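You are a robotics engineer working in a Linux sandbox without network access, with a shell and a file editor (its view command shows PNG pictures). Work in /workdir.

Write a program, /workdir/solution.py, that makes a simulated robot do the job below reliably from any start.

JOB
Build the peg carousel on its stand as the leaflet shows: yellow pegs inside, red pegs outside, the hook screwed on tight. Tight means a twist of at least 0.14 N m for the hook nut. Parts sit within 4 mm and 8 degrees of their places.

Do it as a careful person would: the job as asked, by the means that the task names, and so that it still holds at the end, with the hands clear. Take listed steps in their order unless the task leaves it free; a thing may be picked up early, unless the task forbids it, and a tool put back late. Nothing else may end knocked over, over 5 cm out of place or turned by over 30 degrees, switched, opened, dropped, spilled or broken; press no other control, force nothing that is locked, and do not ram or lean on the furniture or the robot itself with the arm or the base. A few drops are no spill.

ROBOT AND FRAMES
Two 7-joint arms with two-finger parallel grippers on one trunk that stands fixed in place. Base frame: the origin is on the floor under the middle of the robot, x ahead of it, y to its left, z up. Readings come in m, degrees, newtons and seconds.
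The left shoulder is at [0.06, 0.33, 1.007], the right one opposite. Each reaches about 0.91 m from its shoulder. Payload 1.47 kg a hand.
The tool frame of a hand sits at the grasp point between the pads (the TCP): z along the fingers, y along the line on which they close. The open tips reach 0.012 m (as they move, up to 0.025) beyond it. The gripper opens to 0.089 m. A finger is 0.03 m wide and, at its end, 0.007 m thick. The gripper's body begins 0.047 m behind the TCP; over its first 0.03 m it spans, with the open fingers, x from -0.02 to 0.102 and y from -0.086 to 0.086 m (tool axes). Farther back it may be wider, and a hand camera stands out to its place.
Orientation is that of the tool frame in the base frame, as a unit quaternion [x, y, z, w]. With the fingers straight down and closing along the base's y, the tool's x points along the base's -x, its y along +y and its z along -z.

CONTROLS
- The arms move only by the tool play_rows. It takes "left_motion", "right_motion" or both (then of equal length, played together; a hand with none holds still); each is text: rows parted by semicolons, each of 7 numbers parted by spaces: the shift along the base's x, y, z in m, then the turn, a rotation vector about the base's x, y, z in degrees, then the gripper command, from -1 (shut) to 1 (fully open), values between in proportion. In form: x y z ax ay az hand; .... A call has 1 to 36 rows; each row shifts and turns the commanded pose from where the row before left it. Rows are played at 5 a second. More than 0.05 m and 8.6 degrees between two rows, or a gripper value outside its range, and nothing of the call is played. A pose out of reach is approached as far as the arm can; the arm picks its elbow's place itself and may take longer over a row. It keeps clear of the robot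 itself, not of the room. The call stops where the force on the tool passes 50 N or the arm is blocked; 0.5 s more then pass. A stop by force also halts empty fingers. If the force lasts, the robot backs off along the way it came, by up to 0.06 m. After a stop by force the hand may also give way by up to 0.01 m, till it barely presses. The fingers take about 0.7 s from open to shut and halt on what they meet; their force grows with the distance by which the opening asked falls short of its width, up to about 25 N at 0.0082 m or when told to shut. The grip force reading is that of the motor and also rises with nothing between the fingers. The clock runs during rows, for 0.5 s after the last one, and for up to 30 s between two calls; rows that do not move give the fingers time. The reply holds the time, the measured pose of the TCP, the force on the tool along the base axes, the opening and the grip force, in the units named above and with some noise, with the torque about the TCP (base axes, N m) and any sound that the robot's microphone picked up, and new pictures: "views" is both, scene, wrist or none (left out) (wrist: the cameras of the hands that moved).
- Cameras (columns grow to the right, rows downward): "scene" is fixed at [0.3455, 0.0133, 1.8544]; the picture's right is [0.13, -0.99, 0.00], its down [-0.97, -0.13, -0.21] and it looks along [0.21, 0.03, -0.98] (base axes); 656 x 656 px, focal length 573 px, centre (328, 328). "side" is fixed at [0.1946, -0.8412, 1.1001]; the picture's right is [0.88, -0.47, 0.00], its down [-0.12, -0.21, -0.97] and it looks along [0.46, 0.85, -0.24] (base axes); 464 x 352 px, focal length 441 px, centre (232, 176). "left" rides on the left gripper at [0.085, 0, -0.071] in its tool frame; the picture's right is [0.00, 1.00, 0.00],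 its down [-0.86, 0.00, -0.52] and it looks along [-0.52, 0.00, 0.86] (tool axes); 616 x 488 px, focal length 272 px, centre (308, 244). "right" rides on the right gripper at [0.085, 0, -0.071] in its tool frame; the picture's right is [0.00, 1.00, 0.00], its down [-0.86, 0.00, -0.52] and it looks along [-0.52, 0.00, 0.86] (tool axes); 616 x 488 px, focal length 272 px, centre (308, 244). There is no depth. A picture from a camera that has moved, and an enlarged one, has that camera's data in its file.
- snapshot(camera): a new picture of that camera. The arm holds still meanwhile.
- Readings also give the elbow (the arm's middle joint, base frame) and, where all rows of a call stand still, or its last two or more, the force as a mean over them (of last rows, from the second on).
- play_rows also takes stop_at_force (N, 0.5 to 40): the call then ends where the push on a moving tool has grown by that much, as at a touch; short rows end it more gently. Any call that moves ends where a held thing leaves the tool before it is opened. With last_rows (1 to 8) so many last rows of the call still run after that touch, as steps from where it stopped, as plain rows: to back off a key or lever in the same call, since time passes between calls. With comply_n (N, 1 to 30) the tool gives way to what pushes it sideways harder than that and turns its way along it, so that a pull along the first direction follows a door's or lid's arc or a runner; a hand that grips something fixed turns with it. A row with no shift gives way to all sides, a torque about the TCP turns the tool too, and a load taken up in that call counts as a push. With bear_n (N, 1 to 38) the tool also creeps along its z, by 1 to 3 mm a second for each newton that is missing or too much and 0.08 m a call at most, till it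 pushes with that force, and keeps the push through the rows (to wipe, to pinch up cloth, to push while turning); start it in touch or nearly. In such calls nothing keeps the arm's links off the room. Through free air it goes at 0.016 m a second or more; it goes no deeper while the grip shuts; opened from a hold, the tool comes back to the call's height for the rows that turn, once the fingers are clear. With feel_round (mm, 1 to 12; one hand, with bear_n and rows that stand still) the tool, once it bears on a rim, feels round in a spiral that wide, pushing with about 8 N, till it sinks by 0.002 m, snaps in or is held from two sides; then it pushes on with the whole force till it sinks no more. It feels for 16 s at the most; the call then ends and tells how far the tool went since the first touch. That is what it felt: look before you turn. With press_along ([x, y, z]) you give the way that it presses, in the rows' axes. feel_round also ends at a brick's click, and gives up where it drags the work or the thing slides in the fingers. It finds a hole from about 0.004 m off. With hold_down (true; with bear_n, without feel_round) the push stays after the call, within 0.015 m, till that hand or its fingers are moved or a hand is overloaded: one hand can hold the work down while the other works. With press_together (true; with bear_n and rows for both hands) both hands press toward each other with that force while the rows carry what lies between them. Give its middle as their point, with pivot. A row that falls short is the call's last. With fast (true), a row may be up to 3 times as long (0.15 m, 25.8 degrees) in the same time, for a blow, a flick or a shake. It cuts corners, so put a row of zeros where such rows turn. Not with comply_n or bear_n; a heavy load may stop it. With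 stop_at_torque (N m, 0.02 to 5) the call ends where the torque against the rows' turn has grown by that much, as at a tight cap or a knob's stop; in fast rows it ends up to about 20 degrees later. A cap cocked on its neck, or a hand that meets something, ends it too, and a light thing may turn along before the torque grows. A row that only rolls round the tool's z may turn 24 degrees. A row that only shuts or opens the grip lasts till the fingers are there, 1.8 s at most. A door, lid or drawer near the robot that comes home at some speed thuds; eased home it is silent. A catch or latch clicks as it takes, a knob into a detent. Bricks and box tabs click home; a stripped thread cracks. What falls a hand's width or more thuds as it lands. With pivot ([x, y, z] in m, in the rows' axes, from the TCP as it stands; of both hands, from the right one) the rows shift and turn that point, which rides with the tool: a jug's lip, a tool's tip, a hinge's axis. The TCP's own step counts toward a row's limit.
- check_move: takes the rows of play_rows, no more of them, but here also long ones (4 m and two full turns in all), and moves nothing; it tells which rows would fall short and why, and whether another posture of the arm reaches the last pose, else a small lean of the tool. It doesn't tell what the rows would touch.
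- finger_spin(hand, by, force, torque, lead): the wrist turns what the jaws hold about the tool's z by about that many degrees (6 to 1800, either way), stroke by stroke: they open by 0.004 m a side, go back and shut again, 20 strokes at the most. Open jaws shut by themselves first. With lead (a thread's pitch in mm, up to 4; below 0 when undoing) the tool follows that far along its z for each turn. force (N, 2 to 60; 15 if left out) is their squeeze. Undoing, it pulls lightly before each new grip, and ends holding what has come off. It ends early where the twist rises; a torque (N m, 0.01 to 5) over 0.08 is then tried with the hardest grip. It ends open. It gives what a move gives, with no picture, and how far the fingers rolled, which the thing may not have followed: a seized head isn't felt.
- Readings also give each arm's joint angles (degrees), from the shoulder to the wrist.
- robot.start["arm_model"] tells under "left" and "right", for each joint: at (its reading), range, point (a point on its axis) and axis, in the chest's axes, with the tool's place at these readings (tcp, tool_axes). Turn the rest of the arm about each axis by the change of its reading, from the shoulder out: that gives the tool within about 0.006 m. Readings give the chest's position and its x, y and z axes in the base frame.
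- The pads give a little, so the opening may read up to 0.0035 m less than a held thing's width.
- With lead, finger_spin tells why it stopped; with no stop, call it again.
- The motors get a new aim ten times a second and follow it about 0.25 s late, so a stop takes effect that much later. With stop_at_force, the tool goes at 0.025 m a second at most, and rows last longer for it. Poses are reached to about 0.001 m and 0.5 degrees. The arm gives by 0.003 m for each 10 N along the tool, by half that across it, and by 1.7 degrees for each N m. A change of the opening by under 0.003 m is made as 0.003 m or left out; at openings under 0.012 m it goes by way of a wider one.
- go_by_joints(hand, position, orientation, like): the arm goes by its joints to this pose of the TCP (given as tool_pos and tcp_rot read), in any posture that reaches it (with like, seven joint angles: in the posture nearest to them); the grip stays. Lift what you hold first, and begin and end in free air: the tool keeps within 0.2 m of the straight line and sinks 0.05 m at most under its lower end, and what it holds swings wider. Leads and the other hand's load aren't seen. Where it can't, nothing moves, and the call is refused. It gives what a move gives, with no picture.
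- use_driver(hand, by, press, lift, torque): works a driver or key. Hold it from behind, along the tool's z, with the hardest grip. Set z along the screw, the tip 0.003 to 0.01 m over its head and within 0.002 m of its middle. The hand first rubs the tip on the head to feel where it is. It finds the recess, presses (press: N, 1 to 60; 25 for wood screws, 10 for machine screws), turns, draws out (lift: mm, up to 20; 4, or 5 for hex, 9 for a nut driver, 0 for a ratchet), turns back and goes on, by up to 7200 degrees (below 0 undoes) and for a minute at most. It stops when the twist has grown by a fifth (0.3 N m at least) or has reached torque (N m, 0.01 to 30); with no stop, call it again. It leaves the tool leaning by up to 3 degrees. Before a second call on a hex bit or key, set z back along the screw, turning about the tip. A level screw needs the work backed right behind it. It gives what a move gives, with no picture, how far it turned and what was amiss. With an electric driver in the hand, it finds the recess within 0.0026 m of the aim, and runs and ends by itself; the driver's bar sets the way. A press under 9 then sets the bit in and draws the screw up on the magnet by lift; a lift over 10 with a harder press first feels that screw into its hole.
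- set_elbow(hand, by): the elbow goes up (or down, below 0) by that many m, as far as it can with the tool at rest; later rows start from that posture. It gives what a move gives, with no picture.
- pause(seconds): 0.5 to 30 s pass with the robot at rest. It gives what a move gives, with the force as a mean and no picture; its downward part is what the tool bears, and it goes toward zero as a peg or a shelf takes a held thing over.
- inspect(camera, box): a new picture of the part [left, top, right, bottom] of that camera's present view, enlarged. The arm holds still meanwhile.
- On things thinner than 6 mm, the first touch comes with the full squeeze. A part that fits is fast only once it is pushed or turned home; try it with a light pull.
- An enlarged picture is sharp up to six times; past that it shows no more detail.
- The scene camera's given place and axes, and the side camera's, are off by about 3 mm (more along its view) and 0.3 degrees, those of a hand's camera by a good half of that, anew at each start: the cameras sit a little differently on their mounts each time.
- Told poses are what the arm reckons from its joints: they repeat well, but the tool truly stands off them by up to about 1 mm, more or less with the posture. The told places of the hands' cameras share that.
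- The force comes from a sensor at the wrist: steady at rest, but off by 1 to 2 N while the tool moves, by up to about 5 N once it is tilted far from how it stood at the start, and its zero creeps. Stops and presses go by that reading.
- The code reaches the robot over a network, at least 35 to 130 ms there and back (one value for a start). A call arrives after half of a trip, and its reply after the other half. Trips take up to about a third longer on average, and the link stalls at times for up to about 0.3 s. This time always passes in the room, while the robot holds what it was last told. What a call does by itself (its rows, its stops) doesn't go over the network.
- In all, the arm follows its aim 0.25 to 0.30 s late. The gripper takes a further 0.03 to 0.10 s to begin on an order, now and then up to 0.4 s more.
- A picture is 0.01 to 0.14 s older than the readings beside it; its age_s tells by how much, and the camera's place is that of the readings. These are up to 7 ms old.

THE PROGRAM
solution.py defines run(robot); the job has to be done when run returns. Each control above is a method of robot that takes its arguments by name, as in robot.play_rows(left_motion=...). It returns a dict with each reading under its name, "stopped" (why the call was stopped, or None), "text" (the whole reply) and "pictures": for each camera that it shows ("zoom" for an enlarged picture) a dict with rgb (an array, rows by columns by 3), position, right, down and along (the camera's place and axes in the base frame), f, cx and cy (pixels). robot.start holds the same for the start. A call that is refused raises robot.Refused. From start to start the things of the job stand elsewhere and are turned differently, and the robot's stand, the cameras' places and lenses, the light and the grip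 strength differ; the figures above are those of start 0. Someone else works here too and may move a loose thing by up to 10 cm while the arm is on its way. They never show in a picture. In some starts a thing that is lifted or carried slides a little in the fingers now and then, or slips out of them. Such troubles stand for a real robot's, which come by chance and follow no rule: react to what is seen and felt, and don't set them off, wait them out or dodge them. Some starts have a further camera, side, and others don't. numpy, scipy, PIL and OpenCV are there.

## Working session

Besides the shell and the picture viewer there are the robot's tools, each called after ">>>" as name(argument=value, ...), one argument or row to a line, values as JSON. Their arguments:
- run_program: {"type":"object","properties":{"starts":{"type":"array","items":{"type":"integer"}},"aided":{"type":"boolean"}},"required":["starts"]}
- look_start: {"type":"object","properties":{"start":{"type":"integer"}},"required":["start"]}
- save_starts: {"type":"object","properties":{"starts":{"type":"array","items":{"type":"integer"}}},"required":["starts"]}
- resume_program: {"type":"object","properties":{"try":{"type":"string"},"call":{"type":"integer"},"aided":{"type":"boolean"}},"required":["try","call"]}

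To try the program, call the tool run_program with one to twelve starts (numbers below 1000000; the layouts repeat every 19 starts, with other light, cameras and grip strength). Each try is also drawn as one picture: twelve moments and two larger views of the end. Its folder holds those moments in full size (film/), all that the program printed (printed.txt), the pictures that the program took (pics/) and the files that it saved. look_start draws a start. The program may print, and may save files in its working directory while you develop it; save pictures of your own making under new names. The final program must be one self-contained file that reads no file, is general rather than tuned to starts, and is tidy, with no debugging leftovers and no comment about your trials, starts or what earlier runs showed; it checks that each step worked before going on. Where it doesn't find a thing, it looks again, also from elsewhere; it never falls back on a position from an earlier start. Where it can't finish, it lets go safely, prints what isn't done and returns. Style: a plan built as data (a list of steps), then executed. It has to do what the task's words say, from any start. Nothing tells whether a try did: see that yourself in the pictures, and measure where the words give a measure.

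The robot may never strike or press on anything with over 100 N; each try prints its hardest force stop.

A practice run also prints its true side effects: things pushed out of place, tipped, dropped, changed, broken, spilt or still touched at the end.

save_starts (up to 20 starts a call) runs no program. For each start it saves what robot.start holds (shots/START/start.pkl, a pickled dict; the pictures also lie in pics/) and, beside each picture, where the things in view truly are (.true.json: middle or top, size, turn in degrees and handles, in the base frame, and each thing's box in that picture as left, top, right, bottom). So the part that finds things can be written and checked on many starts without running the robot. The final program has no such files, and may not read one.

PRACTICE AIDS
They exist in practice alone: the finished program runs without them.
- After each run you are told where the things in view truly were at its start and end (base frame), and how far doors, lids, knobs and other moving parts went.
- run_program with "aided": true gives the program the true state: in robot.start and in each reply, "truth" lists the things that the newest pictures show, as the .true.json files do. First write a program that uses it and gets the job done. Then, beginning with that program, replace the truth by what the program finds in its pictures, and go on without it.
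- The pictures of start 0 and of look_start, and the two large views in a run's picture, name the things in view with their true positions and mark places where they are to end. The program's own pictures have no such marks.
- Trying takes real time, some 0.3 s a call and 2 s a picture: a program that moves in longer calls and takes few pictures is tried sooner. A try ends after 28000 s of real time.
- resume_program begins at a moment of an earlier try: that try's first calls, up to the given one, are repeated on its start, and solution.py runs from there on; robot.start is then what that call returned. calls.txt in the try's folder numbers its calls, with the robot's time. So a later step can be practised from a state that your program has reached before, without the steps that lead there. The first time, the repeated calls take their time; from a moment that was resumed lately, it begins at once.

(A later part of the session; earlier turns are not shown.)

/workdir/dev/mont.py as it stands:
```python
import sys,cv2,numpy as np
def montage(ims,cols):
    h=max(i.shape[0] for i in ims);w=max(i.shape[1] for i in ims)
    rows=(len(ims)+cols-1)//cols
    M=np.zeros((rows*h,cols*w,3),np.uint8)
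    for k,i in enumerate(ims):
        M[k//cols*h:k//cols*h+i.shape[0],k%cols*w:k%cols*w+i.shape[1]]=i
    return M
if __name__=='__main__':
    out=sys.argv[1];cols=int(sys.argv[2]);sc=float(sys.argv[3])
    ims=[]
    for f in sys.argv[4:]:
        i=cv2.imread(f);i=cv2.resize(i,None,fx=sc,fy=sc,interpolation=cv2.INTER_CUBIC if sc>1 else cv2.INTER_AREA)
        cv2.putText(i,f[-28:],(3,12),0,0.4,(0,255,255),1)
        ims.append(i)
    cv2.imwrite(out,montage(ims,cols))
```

```bash
cd /workdir && cat src/20_vision.py src/30_kinematics.py src/40_clutter.py
```

```text
# ---------------------------------------------------------------- pictures

def ramp(value, low, high):
    return np.clip((value - low) / (high - low), 0, 1)


COLOURS = {
    "blue": lambda warm, cool, level: ramp(cool - warm, 0.2, 0.38),
    "red": lambda warm, cool, level: ramp(warm + 0.8 * cool, 0.18, 0.42),
    "yellow": lambda warm, cool, level: ramp(-cool - 1.3 * abs(warm), 0.12, 0.34) * ramp(level, -1.3, -0.9),
    "wood": lambda warm, cool, level: ramp(warm - cool, 0.18, 0.32) * ramp(abs(warm + 0.8 * cool), 0.3, 0.15),
    "mat": lambda warm, cool, level: ramp(np.hypot(warm, cool), 0.17, 0.1),
    "white": lambda warm, cool, level: (ramp(warm + cool + 0.1 * np.maximum(level, 0), 0.04, 0.1) * ramp(level, -0.9, -0.6)
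                                        * ramp(abs(warm - cool), 0.31, 0.21) * ramp(warm + cool, 0.3, 0.22)),
    "bench": lambda warm, cool, level: np.maximum(ramp(np.hypot(warm, cool) + np.maximum(warm + cool, 0), 0.14, 0.1),
                                                  ramp(warm - cool, 0.33, 0.39) * ramp(abs(warm + 0.8 * cool), 0.25, 0.15)),
    "glare": lambda warm, cool, level: ramp(level, 0.3, 0.5) * ramp(warm - cool, 0.3, 0.2),
    "light": lambda warm, cool, level: ramp(level + cool - np.percentile(level + cool, 97), -1.0, 0.0),
    "black": lambda warm, cool, level: ramp(level, -0.3, -0.65),
}


def sample(image, pixels):
    """The image's values at pixel places given as a grid (..., ..., 2)."""
    return cv2.remap(image, (pixels - 0.5).astype(np.float32), None, cv2.INTER_LINEAR, borderMode=cv2.BORDER_REPLICATE)


@dataclass(eq=False)
class Mount:
    """How a camera truly sits relative to its told pose, how far a view may still be off, and the offset's prior."""
    offset: np.ndarray
    doubt: float
    prior: np.ndarray = None
    grey: np.ndarray = field(default_factory=lambda: np.float32([100, 96, 77]))


class View:
    """One picture with its camera; blockers are the robot's own bodies as (shape, pose)."""

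    def __init__(self, picture, mount, blockers=()):
        self.mount, self.blockers = mount, blockers
        axes = np.column_stack([picture["right"], picture["down"], picture["along"]])
        self.told = pose(Rotation.from_matrix(axes).as_matrix(), picture["position"])
        self.f, self.centre = picture["f"], np.array([picture["cx"], picture["cy"]])
        self.rgb = cv2.GaussianBlur(picture["rgb"].astype(np.float32), (0, 0), 0.7)
        self.size = np.array(self.rgb.shape[1::-1])
        self.maps = {}

    @property
    def pose(self):
        return self.told @ self.mount.offset

    @property
    def eye(self):
        return self.pose[:3, 3]

    def project(self, points):
        local = within(self.pose, points)
        depth = np.maximum(local[..., 2], 1e-3)
        return self.centre + self.f * local[..., :2] / depth[..., None], depth

    def rays(self, pixels):
        flat = (pixels - self.centre) / self.f
        return np.concatenate([flat, np.ones_like(flat[..., :1])], -1) @ self.pose[:3, :3].T

    def at_height(self, pixels, z):
        rays = self.rays(pixels)
        return self.eye + rays * (z - self.eye[2]) / np.minimum(rays[..., 2:], -1e-6)

    def covers(self, middle, radius):
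        """Whether a ball may reach into the picture."""
        pixel, depth = self.project(middle)
        return depth > 0.03 and (abs(pixel - self.size / 2) < self.size / 2 + radius * self.f / depth).all()

    def shows(self, points, others=(), border=3):
        """Which points lie in the picture, hidden neither by the robot nor by the other bodies."""
        pixels, depth = self.project(points)
        seen = (depth > 0.03) & (pixels > border).all(1) & (pixels < self.size - border).all(1)
        if seen.any():
            eye, sights = self.eye, points[seen] - self.eye
            ray = sights.mean(0)
            spread = np.sqrt(dot(sights - ray, sights - ray).max())
            for shape, T in (*self.blockers, *others):
                middle = T[:3, :3] @ shape.middle + T[:3, 3] - eye
                aside = middle - ray * min(max(middle @ ray / (ray @ ray), 0), 1)
                if aside @ aside < (shape.radius + spread) ** 2:
                    seen[seen] = shape.first_hit(within(T, eye), within(T, points[seen])) > 0.997
        return seen

    def paint(self, mask, body, value, margin):
        """Fills the body's outline, widened by a margin in metres, into a mask."""
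        shape, T = body
        for hull in shape.hulls:
            pixels, depth = self.project(carry(T, hull.points[hull.vertices]))
            if depth.min() > 0.03:
                outline = cv2.convexHull(pixels.astype(np.int32))
                cv2.fillConvexPoly(mask, outline, value)
                cv2.polylines(mask, [outline], True, value, 1 + int(2 * margin * self.f / depth.min()))

    def colour(self, name):
        """A map from 0 to 1 of how much each pixel has the named colour, judged against the mat's."""
        if name not in self.maps:
            red, green, blue = np.moveaxis(np.log(self.rgb / self.mount.grey + 0.075), -1, 0)
            self.maps[name] = COLOURS[name](red - green, blue - green, green).astype(np.float32)
        return self.maps[name]

    def balance(self, points):
        """Takes the mat's colour, as this view has it at these points, for the camera's grey."""
        seen = self.shows(points)
        if seen.sum() > 20:
            self.mount.grey, self.maps = np.median(sample(self.rgb, self.project(points[seen])[0][None])[0], axis=0), {}


# ---------------------------------------------------------------- fitting a shape to pictures

@dataclass
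class Sighting:
    """A thing's pose as one view has it: information matrix and the share of its outline that matches."""
    view: View
    pose: np.ndarray
    information: np.ndarray = field(default_factory=lambda: np.zeros((6, 6)))
    matched: int = 0
    expected: int = 0


def visible_edges(shape, T, view, others, stride):
    """The edge samples in sight: their points, outward picture normals and which are on the outline."""
    point, along, one, two = (a[::stride] for a in shape.edges)
    eye = within(T, view.eye)
    sight = eye - point
    sight /= np.linalg.norm(sight, axis=1, keepdims=True)
    facing = np.array([(one * sight).sum(1), (two * sight).sum(1)])
    rim = facing.prod(0) < 0
    keep = (rim | (facing.min(0) > 0.2) & ((one * two).sum(1) < 0.5)) & (abs((along * sight).sum(1)) < 0.97)
    point, along, one, two, sight, rim = (a[keep] for a in (point, along, one, two, sight, rim))
    out = np.cross(along, sight)
    out *= np.sign((out * (two + one * rim[:, None])).sum(1, keepdims=True) + 1e-9)
    out /= np.linalg.norm(out, axis=1, keepdims=True)
    beside = shape.first_hit(eye, point + 0.1 * MM * (one + two))
    outline = np.isinf(shape.first_hit(eye, point + 1.0 * MM * out)) & np.isinf(beside) & rim
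    world = carry(T, point)
    keep = beside > 0.999
    keep[keep] = view.shows(world[keep], others)
    pixels = view.project(world[keep])[0]
    tangent = view.project(carry(T, point + MM * along)[keep])[0] - pixels
    normal = tangent[:, ::-1] * (1, -1) / np.linalg.norm(tangent, axis=1, keepdims=True)
    normal *= np.sign(((view.project(carry(T, point + MM * out)[keep])[0] - pixels) * normal).sum(1, keepdims=True))
    return world[keep], normal, outline[keep]


def nearest_peak(strength, offsets, width, least):
    """Per row, the offset of the peak that is strongest once weighted toward zero; NaN for none."""
    middle = strength[:, 1:-1]
    peaks = (middle >= strength[:, :-2]) & (middle > strength[:, 2:]) & (middle > least)
    worth = np.where(peaks, middle * np.exp(-0.5 * (offsets[1:-1] / width) ** 2), -1)
    rows, best = np.arange(len(strength)), worth.argmax(1) + 1
    before, top, after = (strength[rows, best + k] for k in (-1, 0, 1))
    between = 0.5 * (before - after) / np.minimum(before - 2 * top + after, -1e-9)
    return np.where(peaks.any(1), offsets[best] + between * (offsets[1] - offsets[0]), np.nan)


def edge_offsets(view, colour, pixels, normal, reach):
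    """Pixels from each sample to the picture's edge: where a colour ends or, with no colour, any edge."""
    offsets = np.linspace(-reach, reach, 2 * int(np.clip(1.5 * reach, 6, 24)) + 1)
    gap = max(1.0, offsets[1] - offsets[0]) * (1.2 if colour else 0.7)
    places = pixels[:, None] + offsets[:, None] * normal[:, None]
    image = view.colour(colour) if colour else view.rgb
    step = sample(image, places - gap * normal[:, None]) - sample(image, places + gap * normal[:, None])
    if colour:
        return nearest_peak(step, offsets, 0.7 * reach, 0.25)
    return nearest_peak(np.linalg.norm(step, axis=2), offsets, 0.6 * reach, 7.0)


def measure(shape, colour, sighting, others, reach, stride=1):
    """Updates a sighting's information from the edges within reach (m); returns the pull on its pose.

    With no reach the final, fine search is made, which takes the creases too.
    """
    view, T = sighting.view, sighting.pose
    world, normal, outline = visible_edges(shape, T, view, others, stride)
    sighting.information, sighting.matched, sighting.expected = np.zeros((6, 6)), 0, 0
    if len(world) < 8:
        return np.zeros(6)
    pixels, depth = view.project(world)
    scale = view.f / np.median(depth)
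    if colour == "light":
        outline[:] = True
    span = max(3.0, (reach or 0.6 * MM) * scale)
    offset = edge_offsets(view, colour if reach else None, pixels, normal, span)
    if reach:
        offset[~outline] = np.nan
    close = abs(offset) < max(1.2, 0.35 * MM * scale)
    if not reach:
        close &= sample(view.colour(colour), (pixels - 0.7 * span * normal)[None])[0] > 0.4
    sighting.matched, sighting.expected = int((close & outline).sum()), int(outline.sum())
    found = np.isfinite(offset)
    if found.sum() < 8:
        return np.zeros(6)
    offset, world, normal, pixels, depth = (a[found] for a in (offset, world, normal, pixels, depth))
    pull = np.c_[normal * view.f, -((pixels - view.centre) * normal).sum(1)] / depth[:, None] @ view.pose[:3, :3].T
    slope = np.c_[pull, np.cross(world - T[:3, 3], pull)]
    noise = np.hypot(1.5, 0.3 * MM * scale)
    weight = stride / noise ** 2 / (1 + (offset / (0.3 * span)) ** 2) ** 2
    sighting.information = slope.T @ (slope * weight[:, None])
    return slope.T @ (weight * offset)


@dataclass(eq=False)
class Fit:
    pose: np.ndarray
    sightings: list

    @property
    def expected(self):
        return sum(s.expected for s in self.sightings)

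    @property
    def score(self):
        """The share of the outline in sight that the pictures bear out."""
        return sum(s.matched for s in self.sightings) / (self.expected + 5)

    @property
    def merit(self):
        """For choosing among fits on the same views: matched outline less a share of the unmatched."""
        return (self.score - 0.35) * self.expected


def fit(shape, colour, T, views, others=(), reaches=(4, 3, 2, 1, 0, 0, 0), prior=None, stride=1, doubt=None):
    """Refines pose T on the views; each view may be off by its mount's doubt. Reaches are in mm."""
    first, prior = T, stiffness(0.02, 30) if prior is None else prior
    middle = carry(T, shape.middle)
    sightings = [Sighting(view, T) for view in views if view.covers(middle, shape.radius)]
    others = [(other, at) for other, at in others
              if np.linalg.norm(carry(at, other.middle) - middle) < other.radius + shape.radius + 0.1]
    for reach in reaches:
        damping = stiffness(0.01, 12)
        total, pull, ties = prior + damping, prior @ twist_between(T, first), []
        for s in sightings:
            own = measure(shape, colour, s, others, reach * MM, stride) + s.information @ twist_between(T, s.pose)
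            slack = doubt or s.view.mount.doubt
            tie = stiffness(slack, 200 * slack)
            give = np.linalg.inv(s.information + tie)
            total = total + tie - tie @ give @ tie
            pull = pull + tie @ give @ own
            ties.append((give @ own, give @ tie))
        step = np.linalg.solve(total, pull)
        for s, (own, follow) in zip(sightings, ties):
            s.pose = nudged(T, own + follow @ step)
        T = nudged(T, step)
    return Fit(T, sightings)


def calibrate(fits, marks):
    """Finds the cameras' mounts, and with them the things' poses, that make all the sightings agree best.

    Marks are points whose place is known, as (view, place, place where the view has it).
    """
    mounts = list(dict.fromkeys(s.view.mount for f in fits for s in f.sightings))
    size = 6 * (len(mounts) + len(fits))
    cell = {item: slice(6 * k, 6 * k + 6) for k, item in enumerate(mounts + fits)}
    total, pull = np.eye(size), np.zeros(size)
    for mount in mounts:
        total[cell[mount], cell[mount]] += mount.prior
        pull[cell[mount]] -= mount.prior @ twist_between(np.eye(4), mount.offset)
    for view, place, seen in marks:
        slope = -twist_map(view.pose, place)[:3] / (0.3 * MM)
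        total[cell[view.mount], cell[view.mount]] += slope.T @ slope
        pull[cell[view.mount]] += slope.T @ (seen - place) / (0.3 * MM)
    for f in fits:
        for s in f.sightings:
            slope = np.zeros((6, size))
            slope[:, cell[f]], slope[:, cell[s.view.mount]] = np.eye(6), -twist_map(s.view.pose, f.pose[:3, 3])
            tie = stiffness(0.5 * MM, 0.2)
            weight = tie - tie @ np.linalg.solve(s.information + tie, tie)
            total += slope.T @ weight @ slope
            pull += slope.T @ weight @ twist_between(f.pose, s.pose)
    step = np.linalg.solve(total, pull)
    for mount in mounts:
        mount.offset = mount.offset @ nudged(np.eye(4), step[cell[mount]])
    for f in fits:
        f.pose = nudged(f.pose, step[cell[f]])


def from_above(view, colour, middle, half, cell):
    """The colour map as seen from straight above, on the level of the middle, and the place of each cell."""
    xs, ys = (np.arange(-h, h, cell) + m for h, m in zip(half, middle))
    places = np.stack(np.broadcast_arrays(xs[:, None], ys, middle[2]), -1)
    return sample(view.colour(colour), view.project(places)[0]), places


def spot(covers, colour, view, middle, half, yaws, cell=2 * MM):
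    """Searches the level of the middle for a flat pattern, given as a test of points; returns pose and likeness."""
    covers, extent = covers
    chart, places = from_above(view, colour, middle, np.add(half, extent), cell)
    chart += 0.2 * (np.indices(chart.shape).sum(0) % 2)  # a fine chequer keeps blank stretches from matching
    steps = [np.arange(-round(e / cell), round(e / cell) + 1) * cell for e in extent]
    grid = np.stack(np.broadcast_arrays(steps[0][:, None], steps[1], 0), -1)
    best = (-1, None)
    for yaw in yaws:
        pattern = covers(grid.reshape(-1, 3) @ turn(yaw)).reshape(grid.shape[:2]).astype(np.float32)
        likeness = cv2.matchTemplate(chart, cv2.GaussianBlur(pattern, (0, 0), 0.7), cv2.TM_CCOEFF_NORMED)
        at = np.unravel_index(likeness.argmax(), likeness.shape)
        if likeness[at] > best[0]:
            best = likeness[at], pose(turn(yaw), places[at] - grid[0, 0])
    return best[1], best[0]


# ---------------------------------------------------------------- the robot's arms

def about(axis, angle, vector):
    """Vectors turned about axes that are square to them; all three may be arrays."""
    return vector * np.cos(angle)[..., None] + np.cross(axis, vector) * np.sin(angle)[..., None]


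class Chain:
    """One arm's kinematics, with its joint axes as they lie when all readings are zero."""

    SWIVELS = np.radians([5, 20, -10, 35, -25, 50])

    def __init__(self, model, chest):
        self.points, self.axes = np.array(model["point"]), units(np.array(model["axis"]))
        links = self.links(-np.array(model["at"]))
        self.tool = chest @ links[-1] @ pose(np.array(model["tool_axes"]).T, model["tcp"])
        self.points = np.array([carry(chest @ T, p) for T, p in zip(links, self.points)])
        self.axes = np.array([(chest @ T)[:3, :3] @ a for T, a in zip(links, self.axes)])
        self.sense = np.sign(self.axes.sum(1))
        self.shoulder, self.elbow, self.wrist = self.points[[0, 3, 4]]
        self.range = np.array(model["range"])
        at = self.points / MM
        limbs = ((1, at[0], at[2], 85), (2, at[2], at[3], 80), (3, at[3], at[4], 100), (5, at[4], at[6] - 97 * UP, 70))
        self.limbs = [(link, Shape([np.vstack([a + ball(radius, 45), b + ball(radius, 45)])])) for link, a, b, radius in limbs]

    def links(self, joints):
        """How each link is moved away from where it lies with all readings zero."""
        T, moves = np.eye(4), []
        for point, axis, angle in zip(self.points, self.axes, np.radians(joints)):
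            R = spin(axis * angle)
            T = T @ pose(R, point - R @ point)
            moves.append(T)
        return moves

    def forward(self, joints):
        return self.links(joints)[-1] @ self.tool

    def bodies(self, joints):
        links = self.links(joints)
        return [(shape, links[link]) for link, shape in self.limbs]

    def solve(self, tools, margin=12.0):
        """Elbow-up joint angles for tool poses (n, 4, 4), and how awkward each is (inf: out of reach)."""
        upper, fore, hand = self.elbow - self.shoulder, self.wrist - self.elbow, self.tool[:3, 3] - self.wrist
        a, b = np.linalg.norm(upper), np.linalg.norm(fore)
        slant_a, slant_b = np.arctan2(upper[0], upper[2]), np.arctan2(fore[0], fore[2])
        z, tcp = tools[:, None, :3, 2], tools[:, None, :3, 3]
        swivel = -np.sign(self.shoulder[1]) * self.SWIVELS * np.ones((len(tools), 1))
        y5 = units(np.cross(tcp - hand[2] * z - self.shoulder, z)) * np.ones((len(self.SWIVELS), 1))
        for _ in range(12):
            before = y5
            line = tcp - hand[0] * np.cross(y5, z) - hand[2] * z - self.shoulder
            fold = np.arccos(np.clip((dot(line, line) - a * a - b * b) / (2 * a * b), -1, 1))
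            line = units(line)
            y3 = about(line, swivel, units(np.cross(UP, line)))
            z3 = about(y3, -slant_a - np.arctan2(b * np.sin(fold), a + b * np.cos(fold)), line)
            q4 = fold + slant_a - slant_b
            z4 = about(y3, q4, z3)
            y5 = units(y5 + 2 * units(np.cross(z4, z)))
        flip = np.where(np.cross(y3, z3)[..., 2] > 0, -1, 1)
        q1 = np.arctan2(flip * z3[..., 1], flip * z3[..., 0])
        q2 = flip * np.arccos(np.clip(z3[..., 2], -1, 1))
        y2 = np.stack([-np.sin(q1), np.cos(q1), 0 * q1], -1)
        q3, q5, q6, q7 = (np.arctan2(dot(np.cross(u, v), axis), dot(u, v)) for u, v, axis in (
            (y2, y3, z3), (y3, y5, z4), (z4, z, y5), (y5, -tools[:, None, :3, 1], z)))
        joints = np.degrees(np.stack([q1, q2, q3, q4, q5, q6, q7], -1)) * self.sense
        q4, q5, q6, q7 = np.moveaxis(abs(joints[..., 3:]), -1, 0)
        awkward = (abs(self.SWIVELS - self.SWIVELS[0]) + ramp(q4, 60, 35) + ramp(q4, 140, 160) + ramp(q5, 70, 130)
                   + 2 * ramp(q6, 40, 12) + ramp(q6, 120, 160) + 1.5 * ramp(q7, 135, 170))
        within = ((joints > self.range[:, 0] + margin) & (joints < self.range[:, 1] - margin)).all(-1)
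        within &= (q4 > 34 + margin / 2) & (q4 < 164 - margin / 2) & (joints[..., 5] > 8 + margin / 2)
        awkward[~within | (dot(before, y5) < 0.9998)] = np.inf
        rows, best = np.arange(len(tools)), awkward.argmin(1)
        return joints[rows, best], awkward[rows, best]


# ---------------------------------------------------------------- keeping clear

class Clutter:
    """Bodies to keep clear of, as (shape, pose), and the ground as a function of points."""

    def __init__(self, bodies, ground):
        self.ground = ground
        points = np.vstack([carry(T, shape.cloud) for shape, T in bodies] or [np.zeros((0, 3))])
        self.points = points[np.argsort(points[:, 2])].astype(np.float32)
        self.heights = self.points[:, 2].copy()

    def gap(self, shape, T, most=0.02):
        """The least distance between the shape at pose T and the clutter, told up to the given amount."""
        corners = carry(T, shape.corners)
        most = min(most, (corners[:, 2] - self.ground(corners)).min())
        low, high = corners.min(0) - max(most, 0), corners.max(0) + max(most, 0)
        near = self.points[slice(*np.searchsorted(self.heights, np.float32([low[2], high[2]])))]
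        near = near[(near[:, 0] > low[0]) & (near[:, 0] < high[0]) & (near[:, 1] > low[1]) & (near[:, 1] < high[1])]
        return min(most, shape.distance(within(T, near)).min()) if len(near) else most


def sweep(A, B, turns=0, step=0.02, degrees=4.0):
    """Tool poses on the straight way from A to B, rolling by so many extra turns about the tool's z."""
    across = np.cross(A[:3, 2], B[:3, 2])
    swing = units(across) * np.arctan2(np.linalg.norm(across), A[:3, 2] @ B[:3, 2])
    rest = (spin(swing) @ A[:3, :3]).T @ B[:3, :3]
    roll = heading(rest[:, 0]) + 360 * turns
    shift = B[:3, 3] - A[:3, 3]
    count = 1 + int(max(np.linalg.norm(shift) / step, np.hypot(roll, np.degrees(np.linalg.norm(swing))) / degrees))
    return [pose(spin(swing * s) @ A[:3, :3] @ turn(roll * s), A[:3, 3] + shift * s) for s in np.arange(1, count + 1) / count]


def eased(path):
    """Rows along a finely sampled path: two samples a row, but slower at both ends."""
    last = len(path) - 1
    count = int(np.ceil(last / 2)) + 2
    speeds = np.minimum(1, np.minimum(np.arange(count) + 0.7, np.arange(count)[::-1] + 0.35) / 2)
    places = np.cumsum(speeds) / speeds.sum() * last
    while np.diff(places, prepend=0).max() > 2.1:
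        speeds = np.insert(speeds, len(speeds) // 2, speeds.max())
        places = np.cumsum(speeds) / speeds.sum() * last
    index = np.minimum(places.astype(int), last - 1)
    return [blend(path[k], path[k + 1], at - k) for k, at in zip(index, places)]
```

```bash
cd /workdir && cat src/50_robot.py src/60_bench.py src/62_kinds.py src/64_survey.py
```

```text
# ---------------------------------------------------------------- the robot

FULL_OPENING = 0.089
HAND_CAMERA = pose(np.column_stack([(0, 1, 0), unit([-0.8563, 0, -0.5165]), unit([-0.5165, 0, 0.8563])]), (0.085, 0, -0.071))


def facing(yaw, pitch=0.0):
    """A tool orientation: its camera on the side of this heading, its fingers tipped that way by the pitch."""
    return turn(yaw, -pitch, 180)


class Camera:
    def __init__(self, rig, name, doubt, spread):
        self.rig, self.name, self.mount = rig, name, Mount(np.eye(4), doubt, spread)
        self.first = rig.robot.start["pictures"][name]

    def whole(self):
        """The camera's present field of view, without a new picture."""
        view = View(dict(self.first, rgb=np.zeros((8, 8, 3))), self.mount, self.rig.blockers(self.name))
        view.size = 2 * view.centre
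        if self.name in HANDS:
            view.told = self.rig.hands[self.name].tool @ HAND_CAMERA
        return view

    def take(self, middle, zoom):
        size = np.array([self.first["cx"], self.first["cy"]]) * 2
        extent = size / np.clip(zoom, 1, 6)
        corner = np.clip(middle - extent / 2, 0, size - extent)
        reply = self.rig.call("inspect", camera=self.name, box=[int(round(v)) for v in (*corner, *(corner + extent))])
        return View(reply["pictures"]["zoom"], self.mount, self.rig.blockers(self.name))

    def look(self, points, margin=0.012, tiles=1):
        """New enlarged pictures that together cover the points: up to so many tiles each way."""
        view = self.whole()
        pixels, depth = view.project(points)
        inside = view.shows(points)
        if not inside.any():
            return []
        pad = margin * view.f / depth[inside].min()
        low, high = np.maximum(pixels[inside].min(0) - pad, 0), np.minimum(pixels[inside].max(0) + pad, view.size)
        zoom = tiles / ((high - low) / view.size).max()
        extent = view.size / min(zoom, 6)
        counts = np.ceil((high - low) / extent - 1e-6).astype(int)
        middles = [low + (high - low) * (np.array(cell) + 0.5) / counts for cell in np.ndindex(*counts)]
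        return [self.take(middle, zoom) for middle in middles if (abs(pixels[inside] - middle) < extent / 2).all(1).any()]


class Hand:
    """One arm with its gripper and camera; load is the part that it holds, at pose grip in the tool frame."""

    def __init__(self, rig, name):
        start = rig.robot.start
        self.rig, self.name = rig, name
        self.chain = Chain(start["arm_model"][name], pose(np.array(start["chest axes"]).T, start["chest position"]))
        self.camera = Camera(rig, name, 0.5 * MM, stiffness(2 * MM, 0.2))
        self.asked = FULL_OPENING
        self.load, self.grip = None, None

    def reading(self, name):
        return np.array(self.rig.readings[f"{self.name}_{name}"])

    @property
    def tool(self):
        return pose(Rotation.from_quat(self.reading("tcp_rot")).as_matrix(), self.reading("tool_pos"))

    @property
    def shape(self):
        return gripper_shape(int(round(self.reading("opening") / MM)))

    def gap(self, clutter, T, most=0.02):
        """The room that the gripper and its load would have at tool pose T."""
        most = clutter.gap(self.shape, T, most)
        return clutter.gap(self.load.kind.shape, T @ self.grip, most) if self.load else most

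    def play(self, poses, opening=None, **options):
        """One row to each pose; returns why the arm stopped early, if it did."""
        self.asked = self.asked if opening is None else np.clip(opening, 0, FULL_OPENING)
        steps = [twist_between(A, B) for A, B in zip([self.tool, *poses], poses)] or [np.zeros(6)]
        rows = [" ".join(f"{v:.5f}" for v in (*s[:3], *np.degrees(s[3:]), 2 * self.asked / FULL_OPENING - 1)) for s in steps]
        for first in range(0, len(rows), 36):
            stopped = self.rig.call("play_rows", **{f"{self.name}_motion": ";".join(rows[first:first + 36])}, **options)["stopped"]
            if self.load:
                self.load.pose = self.tool @ self.grip
            if stopped:
                return stopped
        return None

    def move(self, *goals, step=0.02, **options):
        """Goes along straight lines through the goals."""
        path = [self.tool]
        for goal in goals:
            path += sweep(path[-1], goal, step=step)
        return self.play(eased(path), **options)

    def open(self, opening):
        self.play([], opening)

    def can_follow(self, path):
        joints, awkward = self.chain.solve(np.array(path), margin=3)
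        rolls = np.r_[self.reading("joint angles")[6], joints[:, 6]]
        return np.isfinite(awkward[2:]).all() and abs(np.diff(rolls)).max() < 90

    def route(self, goal, clutter, margin=0.015):
        """The lowest way to the goal, up, across and down, that the arm can follow with room to spare."""
        start = self.tool
        ends = [(T[:3, 3], max(0.0, self.gap(clutter, T, margin))) for T in (start, goal)]

        def clear(T):
            wanted = min(margin, *(0.7 * gap - MM + 0.1 * np.linalg.norm(T[:3, 3] - end) for end, gap in ends))
            return self.gap(clutter, T, margin) >= wanted

        def aloft(T, height, back):
            inward = units((self.chain.shoulder - T[:3, 3]) * (1, 1, 0))
            return shifted(T, UP * max(0, height - T[2, 3]) + back * inward)

        lowest = min(start[2, 3], goal[2, 3])
        for back, rise in itertools.product((0, 0.04, 0.1, -0.06), np.arange(0, 0.25, 0.03)):
            up, down = aloft(start, lowest + rise, back), aloft(goal, lowest + rise, back)
            for turns in (0, 1, -1):
                legs = ((start, up, 0), (up, down, turns), (down, goal, 0))
                path = [start] + [T for A, B, n in legs if A is up or not np.allclose(A, B) for T in sweep(A, B, n)]
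                if self.can_follow(path):
                    if all(map(clear, path[1:])):
                        return path
                    break
        return None

    def travel(self, goal, clutter, opening=None):
        path = self.route(goal, clutter)
        if path is None:
            raise Setback(f"the {self.name} arm has no free way")
        stopped = self.play(eased(path) + [goal], opening)
        if stopped:
            raise Setback(f"the {self.name} arm was stopped on its way: {stopped}")

    def swing(self, goal):
        """Goes by the joints into the posture that suits the goal best; tells whether it could."""
        joints = self.chain.solve(goal[None], margin=3)[0][0]
        try:
            self.rig.call("go_by_joints", hand=self.name, position=goal[:3, 3].tolist(), like=joints.tolist(),
                          orientation=Rotation.from_matrix(goal[:3, :3]).as_quat().tolist())
        except self.rig.robot.Refused:
            return False
        return True

    @property
    def rest(self):
        return pose(facing(0), self.chain.shoulder * (1, 1.55, 1) + (0.27, 0, 0))

    def vantage(self, target, way, distance, clutter):
        """A tool pose from which the camera sees the target, as nearly as may be from the given way."""
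        tools = []
        for yaw, pitch in itertools.product(range(0, 360, 15), range(-30, 51, 10)):
            camera = pose(facing(yaw, pitch)) @ HAND_CAMERA
            sight = camera[:3, :3] @ unit([0, -0.1, 1])
            tools.append((pose(facing(yaw, pitch), target - distance * sight - camera[:3, 3]), -sight @ way))
        tools, match = map(np.array, zip(*tools))
        joints, awkward = self.chain.solve(tools)
        cost = 4 * np.arccos(match.clip(-1, 1)) + awkward + abs(joints[:, 6] - self.reading("joint angles")[6]) / 400
        for k in np.argsort(cost)[:np.isfinite(cost).sum()]:
            if self.gap(clutter, tools[k]) >= 0.015:
                return tools[k]
        return None


class Rig:
    """The robot with its latest readings."""

    def __init__(self, robot):
        self.robot, self.readings = robot, dict(robot.start)
        self.hands = {name: Hand(self, name) for name in HANDS}
        self.scene = Camera(self, "scene", 1.0 * MM, stiffness((3 * MM, 3 * MM, 6 * MM), 0.3))

    def call(self, control, **arguments):
        reply = getattr(self.robot, control)(**arguments)
        self.readings.update(reply)
        return reply

    def blockers(self, camera):
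        """The robot's bodies that may hide things from the named camera."""
        bodies = []
        for name, hand in self.hands.items():
            if name == camera:
                bodies.append((gripper_shape(int(round(hand.reading("opening") / MM)), False), hand.tool))
            else:
                bodies += [(hand.shape, hand.tool), *hand.chain.bodies(hand.reading("joint angles"))]
        return bodies


# ---------------------------------------------------------------- the work place

def way(azimuth, elevation):
    return turn(azimuth, -elevation)[:, 0]


def side_of(name):
    return 1 if name == "left" else -1


class Bench:
    """What stands fixed: the hub on its stand, and the mat with the racks on it and the leaflet behind it."""

    def __init__(self, hub, mat):
        self.hub, self.mat = hub, mat

    @property
    def bodies(self):
        return [(HUB, self.hub), (RACKS, self.mat), (MAT, self.mat), (LEAFLET, self.mat)]

    def ground(self, points):
        on_mat = (abs(within(self.mat, points)[:, :2]) < MAT_HALF + MM).all(1)
        return self.mat[2, 3] - MAT_THICK * ~on_mat

    def over_table(self, points):
        """Which points are over the table, leaving out what the leaflet covers."""
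        x, y, _ = np.moveaxis(within(self.mat, points), -1, 0)
        return (x > TABLE[0, 0]) & (x < TABLE[-1, 0]) & (abs(y) < TABLE[-1, 1]) & ((x < 0.172) | (abs(y) > 0.215))

    def clutter(self, bodies=(), lift=0.0):
        """The bench with further bodies on it; with a lift, also the layer in which loose parts may stand."""
        return Clutter(self.bodies + list(bodies), lambda points: self.ground(points) + lift)


# ---------------------------------------------------------------- the parts

@dataclass(eq=False)
class Kind:
    name: str
    shape: Shape
    colour: str
    count: int
    twins: tuple = (np.eye(4),)


@dataclass(eq=False)
class Part:
    kind: Kind
    pose: np.ndarray
    score: float = 1.0

    @property
    def body(self):
        return self.kind.shape, self.pose

    @property
    def middle(self):
        return carry(self.pose, self.kind.shape.middle)


HALF_TURN = pose(turn(180))
ARMS = Kind("arm", ARM, "blue", 6)
HOOKS = Kind("hook", HOOK, "white", 1)
YELLOW_PEGS = Kind("yellow peg", PEG, "yellow", 6, (np.eye(4), HALF_TURN))
RED_PEGS = Kind("red peg", PEG, "red", 6, (np.eye(4), HALF_TURN))
KINDS = (HOOKS, ARMS, YELLOW_PEGS, RED_PEGS)


# ---------------------------------------------------------------- finding the loose parts

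CELL = 2 * MM
SPACE = np.array([(-0.225, -0.525, -0.008), (0.33, 0.525, 0.125)])
TRIAL_TURNS = np.array([turn(yaw) @ R for yaw in (0, 30, 60) for R in Rotation.create_group("O").as_matrix()])


class Chart:
    """One view's masks for one kind: pixels of its colour, those not yet explained, and those that are background."""

    def __init__(self, view, kind, bench):
        def mask(*names):
            return cv2.dilate(np.any([view.colour(name) > 0.5 for name in names], axis=0).astype(np.uint8), disc)

        size = 2 * int(1.0 * MM * view.f / (view.eye[2] - bench.mat[2, 3])) + 1
        disc = cv2.getStructuringElement(cv2.MORPH_ELLIPSE, (size, size))
        self.view, self.coloured = view, mask(kind.colour)
        if kind.colour == "white":
            pixels = np.indices(view.size[::-1] // 4)[::-1].transpose(1, 2, 0) * 4 + 2.0
            table = bench.over_table(view.at_height(pixels, bench.mat[2, 3] - MAT_THICK)).astype(np.uint8)
            self.coloured &= cv2.resize(table, self.coloured.shape[::-1], interpolation=cv2.INTER_NEAREST)
            view.paint(self.coloured, (LEAFLET, bench.mat), 0, 3 * MM)
            self.coloured = cv2.morphologyEx(self.coloured, cv2.MORPH_OPEN, np.ones((size + 2, size + 2)))
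            self.background = cv2.erode((view.colour("bench") > 0.5).astype(np.uint8), disc) & ~mask("white")
        else:
            self.background = 1 - mask("blue", "yellow", "red", "glare")
        self.fresh = self.coloured.copy()

    def tells(self, mask, points, known):
        """Which points this view shows, sharply enough, on the pixels of the mask."""
        pixels, depth = self.view.project(points)
        column, row = np.clip(pixels, 0, self.view.size - 1).astype(int).T
        hit = (mask[row, column] > 0) & (depth < 2 * MM * self.view.f)
        hit[hit] = self.view.shows(points[hit], known)
        return hit


def carve(charts, bench, known):
    """The points over the table that two views have in the colour and none shows as background."""
    origin = bench.mat @ pose(None, SPACE[0])
    nx, ny, nz = ((SPACE[1] - SPACE[0]) / CELL).astype(int)
    votes = np.zeros((nz, nx, ny), np.uint8)
    for chart in charts:
        view = chart.view
        lens = np.array([[view.f, 0, view.centre[0] - 0.5], [0, view.f, view.centre[1] - 0.5], [0, 0, 1]])
        x, y, z, at = (lens @ (inverse(view.pose) @ origin)[:3]).T
        for level in range(nz if chart.fresh.any() else 0):
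            warp = np.column_stack([y * CELL, x * CELL, at + z * CELL * level])
            votes[level] += cv2.warpPerspective(chart.coloured, warp, (ny, nx), flags=cv2.INTER_NEAREST | cv2.WARP_INVERSE_MAP)
    points = carry(origin, np.argwhere(votes >= 2)[:, [1, 2, 0]] * CELL)
    points = points[points[:, 2] > bench.ground(points)]
    for chart in charts:
        points = points[~chart.tells(chart.background, points, known)]
    return outside(points, known, 0)


def unexplained(points, charts, known):
    """The points that two views show on coloured pixels which no known thing accounts for."""
    return points[sum(chart.tells(chart.fresh, points, known).astype(int) for chart in charts) >= 2]


def outside(points, bodies, by):
    """The points that are farther than this from all the bodies."""
    for shape, T in bodies:
        local = within(T, points)
        near = np.linalg.norm(local - shape.middle, axis=1) < shape.radius + by
        near[near] = shape.distance(local[near]) < by
        points = points[~near]
    return points


def lumps(points, least):
    """The connected groups of at least so many points, the largest first."""
    if len(points) < least:
        return []
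    cells = tuple(((points - points.min(0)) / (2 * CELL)).astype(int).T)
    filled = np.zeros(np.max(cells, axis=1) + 1, bool)
    filled[cells] = True
    labels = ndimage.label(filled, np.ones((3, 3, 3)))[0][cells]
    sizes = np.bincount(labels)
    return [points[labels == label] for label in np.argsort(-sizes) if sizes[label] >= least]


def guesses(kind, lump, solid, bench, count):
    """Distinct poses, at a lump of the carved solid, at which the kind's shape lies best within that solid."""
    shape = kind.shape
    low, high = lump.min(0) - shape.radius, lump.max(0) + shape.radius
    empty = np.ones(((high - low) / CELL).astype(int) + 2, bool)
    empty[tuple(np.round((solid[((solid > low) & (solid < high)).all(1)] - low) / CELL).astype(int).T)] = False
    away = ndimage.gaussian_filter(ndimage.distance_transform_edt(empty, CELL), 0.6)
    chart = np.stack([away, *np.gradient(away, CELL)], -1).astype(np.float32)
    model = thinned(shape.cloud, shape.radius / 7)
    centre = model.mean(0)
    seeds = [lump[np.linalg.norm(lump - lump.mean(0), axis=1).argmin()]]
    while len(seeds) < 12:
        distance = cKDTree(seeds).query(lump)[0]
        if distance.max() < 0.6 * shape.radius:
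            break
        seeds.append(lump[distance.argmax()])
    R, at = np.tile(TRIAL_TURNS, (len(seeds), 1, 1)), np.repeat(seeds, len(TRIAL_TURNS), axis=0)
    damping = len(model) * 0.02 * np.diag([1, 1, 1] + [0.2 * shape.radius ** 2] * 3)
    for step in range(24):
        arms = (model - centre) @ R.transpose(0, 2, 1)
        index = ((arms + (at - low)[:, None]) / CELL + 0.5).astype(int).transpose(2, 0, 1)
        values = chart.reshape(-1, 4)[np.ravel_multi_index(index, away.shape, mode="clip")]
        cost = np.minimum(values[..., 0], 4 * MM).mean(1)
        slope = np.concatenate([values[..., 1:], np.cross(arms, values[..., 1:])], -1)
        weighted = (slope / np.hypot(1, values[..., :1] / (4 * MM))).transpose(0, 2, 1)
        move = -np.linalg.solve(weighted @ slope + damping, weighted @ values[..., :1])[..., 0]
        R, at = Rotation.from_rotvec(move[:, 3:]).as_matrix() @ R, at + move[:, :3]
        if step in (7, 15, 23):
            best = np.argsort(cost)[:max(100, len(cost) // 2)]
            R, at, cost = R[best], at[best], cost[best]
    probes = shape.middle + np.diag(np.ptp(shape.corners, axis=0)) / 2
    chosen = []
    for T in (pose(r, a - r @ centre) for r, a, c in zip(R, at, cost) if c < min(cost[0] + 0.8 * MM, 2.5 * MM)):
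        corners = carry(T, shape.corners)
        alike = (abs(carry(T @ twin, probes) - carry(other, probes)).max() < 4 * MM for other in chosen for twin in kind.twins)
        if len(chosen) < count and (corners[:, 2] > bench.ground(corners) - 6 * MM).all() and not any(alike):
            chosen.append(T)
    return chosen


def best_fit(kind, poses, views, known):
    """The best fit of the kind's shape from several first guesses, if there is any."""
    rough = [fit(kind.shape, kind.colour, T, views, known, (4, 3, 2, 1, 0), stride=3) for T in poses]
    rough.sort(key=lambda f: -f.merit)
    fine = [fit(kind.shape, kind.colour, f.pose, views, known, (2, 1, 0, 0)) for f in rough[:2]]
    return max(fine, key=lambda f: f.merit, default=None)


def find_parts(views, bench, placed):
    """The loose parts that the views show, the surest of each kind first; placed are the bodies that are not loose."""
    known, parts = bench.bodies + placed, []
    for kind in KINDS:
        charts, found = [Chart(view, kind, bench) for view in views], []
        for chart, body in itertools.product(charts, [(HUB, bench.hub)] + placed):
            chart.view.paint(chart.fresh, body, 0, 1.5 * MM)
        solid = carve(charts, bench, known)
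        waiting = [solid]
        while waiting:
            lump, *others = lumps(unexplained(waiting.pop(), charts, known), 100) or [None]
            waiting += others[::-1]
            best = lump is not None and best_fit(kind, guesses(kind, lump, solid, bench, 8), views, known)
            if best and best.score > 0.4:
                found.append(Part(kind, best.pose, best.score))
                known.append(found[-1].body)
                for chart in charts:
                    chart.view.paint(chart.fresh, known[-1], 0, 2 * MM)
                rest = outside(lump, known[-1:], 2 * MM)
                waiting += [rest] if len(rest) < len(lump) - 50 else []
        parts += sorted(found, key=lambda part: -part.score)
    return parts
```

```bash
cd /workdir && cat dev/x4.py dev/t_cal.py dev/common.py dev/hook.py dev/build.sh
```

```text
def run(robot):
    rig=Rig(robot)
    for h in rig.hands.values(): print(h.name,h.swing(h.rest),h.reading('joint angles'))
    v=rig.scene.take(np.array([328,328]),1)
    H,l=spot((hub_face,(.045,.045)),'light',v,(.62,0,.82),(.25,.35),range(0,60,6))
    M,k=spot((lambda p:(MAT.distance(p-UP*MM)<0)&(RACKS.distance(p+UP*MM)>0),(.19,.47)),'mat',v,H[:3,3]-UP*HUB_HEIGHT,(.1,.1),np.arange(-6,7,1.5))
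    print(H[:3,3],l,M[:3,3],ypr(M),k)
    b=Bench(H,M);cl=b.clutter(lift=.065)
    region=carry(M,box(np.linspace(-207,230,12),np.linspace(-510,510,25),(-9,60))*MM)
    rig.scene.look(region,tiles=3)
    rig.scene.look(carry(H,HUB.corners))
    for h in rig.hands.values():
        s=side_of(h.name)
        def go(target,w,d):
            T=h.vantage(target,w,d,cl)
            try: h.travel(T,cl)
            except Setback as e: print(e,T[:3,3]);return
            q=h.chain.solve(T[None])
            print(REC.n,h.name,T[:3,3],ypr(T),'view off %.0f'%np.degrees(np.arccos(unit((T@HAND_CAMERA)[:3,3]-target)@w)),'err',((h.tool-T)[:3,3]*1000).round(1),'%.2f'%degrees_between(T,h.tool),'q',h.reading('joint angles').round(),'dq',(h.reading('joint angles')-q[0][0]).round(),'t',rig.readings['t'])
        half=region[(region[:,1]-M[1,3])*s>-.05]
        for az,el in((100,50),(170,60),(-100,50)):
            go(carry(M,(0,s*.27,0)),way(s*az,el),.36);h.camera.take(np.array([308,244]),1);h.camera.look(half,tiles=2)
        for az,el in((-110,55),(0,80),(110,55)):
            go(H[:3,3],way(s*az,el),.19);h.camera.look(carry(H,HUB.corners),.004)
        h.travel(h.rest,cl);print(h.reading('joint angles'))
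exec(open('/workdir/dev/common.py').read())
def setup(d,verbose=True):
    rig,V=load_views(d);v=V[0]
    H,l=spot((hub_face,(.045,.045)),'light',v,(.62,0,.82),(.25,.35),range(0,60,6))
    M,k=spot((lambda p:(MAT.distance(p-UP*MM)<0)&(RACKS.distance(p+UP*MM)>0),(.19,.47)),'mat',v,H[:3,3]-UP*HUB_HEIGHT,(.1,.1),np.arange(-6,7,1.5))
    close=[v for v in V if v.cam!='scene' and np.linalg.norm(v.eye-H[:3,3])<.2]
    sc=[v for v in V if v.cam=='scene' and v.zoom>5.9][-1:]
    wide=[v for v in V if v.cam!='scene' and v.zoom<1.001 and v not in close];wide=[v for k,v in enumerate(wide) if k==0 or np.linalg.norm(v.eye-wide[k-1].eye)>.01]
    tiles=[v for v in V[1:] if v not in close+sc+wide];st=[v for v in tiles if v.cam=='scene'];ht=[v for v in tiles if v.cam!='scene']
    G=carry(M,box(np.linspace(-150,150,16),np.linspace(-420,420,43),[0])*MM)
    for w in (V[0],wide[1],wide[-2]): w.balance(G)
    up=stiffness(.03,(.03,.03,10));t=time.time();close=close[1::3]
    for it in range(2):
        marks=[]
        for w in wide:
            b=w.blockers;w.blockers=();T=w.told@inverse(HAND_CAMERA)
            f=fit(PADS,'black',T,[w],reaches=(4,3,2,1,0,0),prior=stiffness(.005,.05),doubt=1e-5);w.blockers=b
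            marks.append((w,T[:3,3],f.pose[:3,3]))
        fh=fit(HUB,'light',H,close+sc,reaches=(10,7,5,3,2,1,0,0)[4*it:],prior=up,doubt=None if it else 5e-3)
        M[2,3]=fh.pose[2,3]-HUB_HEIGHT;M[:2,3]+=(fh.pose-H)[:2,3]*(1-it)
        fr=fit(RACKS,'wood',M,st+wide,reaches=(8,5,3,2,1,0)[3*it:],prior=up,stride=2,doubt=None if it else 5e-3)
        calibrate([fh,fr],marks);H,M=fh.pose,fr.pose
    if verbose:
        print(d,'hub',fh.pose[:3,3],ypr(fh.pose),'%.2f'%fh.score,'mat',((fr.pose-fh.pose)[:3,3]*1000).round(1),ypr(fr.pose),'%.2f'%fr.score,'%.1fs'%(time.time()-t))
    H=pose(turn(heading(H[:,0])),H[:3,3]);M=pose(turn(heading(M[:,0])),(*M[:2,3],H[2,3]-HUB_HEIGHT))
    return rig,Bench(H,M),st,wide,ht
def overlay(views,bench,parts,sc=1.6):
    x,y=np.meshgrid(np.arange(.25,-.25,-.001/sc),np.arange(.53,-.53,-.001/sc),indexing='ij');P=carry(bench.mat,np.dstack([x,y,0*x+.01]));im=np.zeros(x.shape+(3,),'u1')
    for v in views:
        px=v.project(P)[0];ok=((px>0)&(px<v.size)).all(-1);im[ok]=(255*(sample(v.rgb,px)[ok][:,::-1]/255)**.7)
    v=views[0]
    def at(w):
        q=carry(inverse(bench.mat),v.at_height(v.project(w)[0],bench.mat[2,3]+.01));return np.c_[.53-q[:,1],.25-q[:,0]]*1000*sc
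    for p in parts:
        w=carry(p.pose,p.kind.shape.edges[0]);w=w[p.kind.shape.first_hit(carry(inverse(p.pose),v.eye),p.kind.shape.edges[0])>.9995]
        for q in at(w).astype(int): cv2.circle(im,tuple(q),0,(0,255,0),-1)
        cv2.putText(im,'%s%.0f'%(p.kind.name[0],p.score*100),tuple(at(p.middle[None])[0].astype(int)+(18,-10)),0,.5,(255,255,255),1)
    return im
if __name__=='__main__':
  out=[]
  for d in ['runs/007_start0']+sorted(glob.glob('runs/008_*')):
    rig,b,st,wide,ht=setup(d);t=time.time()
    parts=find_parts(st+(ht if 'tiles' in sys.argv else wide),b,[])
    print('   %.1fs'%(time.time()-t),*[k.name+' '+str(sorted(round(p.score*100) for p in parts if p.kind is k)) for k in KINDS])
    out.append(overlay(st,b,parts,.9))
  cv2.imwrite('dev/m0.png',montage(out,2))
import sys,glob,json,pickle,os,time
for _f in sorted(glob.glob('/workdir/src/*.py')): exec(compile(open(_f).read(),_f,'exec'))
sys.path.insert(0,'/workdir/dev')
from mont import montage
np.set_printoptions(precision=4,suppress=True,linewidth=170)
def picture(f):
    j=json.load(open(f[:-4]+'.json'));j['rgb']=cv2.imread(f)[...,::-1].copy();return j
def draw(view,items,sc=1,im=None):
    im=cv2.resize(view.rgb[...,::-1].astype('u1'),None,fx=sc,fy=sc,interpolation=cv2.INTER_CUBIC) if im is None else im
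    for shape,T,*rest in items:
        w,n,o=visible_edges(shape,T,view,rest[0] if rest else (),1)
        for p,k in zip(view.project(w)[0],o): cv2.circle(im,tuple(((p*sc-.5)*16).astype(int)),12,(0,255,0) if k else (255,0,255),-1,cv2.LINE_AA,4)
    return im
def ypr(T): return np.round(Rotation.from_matrix(T[:3,:3]).as_euler('ZYX',degrees=True),2)
def readlog(d):
    L=[];f=open(d+'/log.pk','rb')
    while True:
        try: L.append(pickle.load(f))
        except EOFError: return L
class Fake:
    class Refused(Exception): pass
    def __init__(s,start): s.start=start
def decode(p): return dict(p,rgb=cv2.imdecode(p['rgb'],1))
def load_views(d,lo=0,hi=10**9):
    L=readlog(d);rig=Rig(Fake(L[0][3]));V=[]
    for n,name,k,rep,t in L[1:]:
        if n>hi: break
        rig.readings.update(rep)
        if name=='inspect' and n>=lo:
            cam=rig.scene if k['camera']=='scene' else rig.hands[k['camera']].camera
            v=View(decode(rep['pictures']['zoom']),cam.mount,rig.blockers(cam.name));v.cam=cam.name;v.n=n;v.zoom=v.f/cam.first['f'];V.append(v)
    return rig,V


# ======== dev only
import pickle as _pk, time as _tm, sys as _sys
np.set_printoptions(precision=4,suppress=True,linewidth=170)
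class _Rec:
    def __init__(s,r):
        s.r=r;s.start=r.start;s.Refused=r.Refused;s.f=open('log.pk','wb');s.n=0;s.t0=_tm.time();s.w('start',{},r.start)
    def w(s,name,k,rep):
        rep={a:b for a,b in rep.items() if a!='truth'}
        if name!='start' and 'pictures' in rep: rep['pictures']={c:dict(p,rgb=cv2.imencode('.png',p['rgb'],[16,1])[1]) for c,p in rep['pictures'].items()}
        _pk.dump((s.n,name,k,rep,_tm.time()-s.t0),s.f);s.f.flush();s.n+=1
    def __getattr__(s,name):
        def f(**k):
            rep=getattr(s.r,name)(**k);s.w(name,k,rep);return rep
        return f
def ypr(T): return np.round(Rotation.from_matrix(T[:3,:3]).as_euler('ZYX',degrees=True),1)
_run=run
def run(robot):
    global REC
    REC=_Rec(robot);_run(REC);print('real %.0f s, cpu %.0f s, calls %d'%(_tm.time()-REC.t0,_tm.process_time(),REC.n))
#!/bin/bash
# build.sh [experiment files...]  -> solution.py with the dev hook
cd /workdir && cat src/*.py "$@" dev/hook.py > solution.py && python -c "import ast;ast.parse(open('solution.py').read())"
```

```bash
cd /workdir && python dev/t_cal.py tiles 2>&1 | tail -20; ls start0 start0/pics shots 2>/dev/null | head -40
```

```text
runs/007_start0 hub [ 0.6801 -0.01    0.8177] [30.04 -0.24 -0.13] 0.99 mat [-20.7  -0.7 -68.9] [0.22 0.13 0.  ] 0.30 0.4s
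   17.5s hook [] arm [85, 87, 90, 92, 94, 97] yellow peg [83, 85, 88, 88, 89, 93] red peg [84, 92, 94, 95, 98]
runs/008_start14 hub [0.6804 0.0401 0.8173] [29.81 -0.19  0.14] 0.99 mat [-18.8  -0.2 -70.1] [-0.18  0.01  0.08] 0.49 0.4s
   20.6s hook [84, 84] arm [70, 87, 90, 90, 91, 96] yellow peg [83, 88, 89, 93, 94, 97] red peg [89, 92, 92, 93, 94, 97]
runs/008_start16 hub [ 0.5793 -0.009   0.8175] [30.25  0.13  0.03] 0.99 mat [-19.2  -0.5 -68.5] [ 0.25 -0.36 -0.06] 0.55 0.4s
   17.6s hook [82] arm [79, 87, 91, 91, 94, 95] yellow peg [70, 82, 89, 90, 92, 95] red peg [83, 84, 87, 87, 92, 92, 96]
runs/008_start17 hub [0.6297 0.0409 0.8182] [30.15 -0.3  -0.08] 0.99 mat [-19.6   0.3 -68.4] [ 0.08  1.08 -0.  ] 0.50 0.4s
   15.5s hook [63] arm [70, 73, 76, 76, 81] yellow peg [91, 93, 94, 95, 97, 98] red peg [89, 91, 93, 93, 95, 97]
runs/008_start2 hub [ 0.6805 -0.1103  0.8181] [30.17  0.08 -0.08] 0.72 mat [-19.5  -0.5 -69.2] [0.18 0.19 0.01] 0.64 0.4s
   17.7s hook [66] arm [47, 74, 76, 86, 87, 88, 89, 91] yellow peg [88, 91, 93, 93, 94, 95] red peg [95, 96, 97, 97, 98, 98]
runs/008_start6 hub [ 0.63   -0.06    0.8179] [30.18  0.23 -0.14] 0.99 mat [-19.1  -0.1 -69.4] [0.16 0.21 0.01] 0.59 0.4s
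   22.1s hook [74] arm [92, 92, 93, 93, 96, 97] yellow peg [79, 95, 95, 96, 96, 97] red peg [59, 95, 96, 98, 98, 98, 99]
runs/008_start7 hub [0.6305 0.09   0.8178] [29.94 -0.24 -0.12] 0.99 mat [-19.3  -0.4 -68.8] [-0.01 -0.73  0.02] 0.54 0.4s
   16.5s hook [72] arm [91, 92, 92, 95, 96] yellow peg [73, 81, 83, 87, 89, 94] red peg [80, 83, 88, 89, 91, 93]
shots:
0
1
10
11
12
13
14
15
16
17
18
2
3
4
5
6
7
8
9

start0:
pics

start0/pics:
000_left.json
000_left.png
000_right.json
000_right.png
000_scene.json
000_scene.png
000_side.json
000_side.png
```

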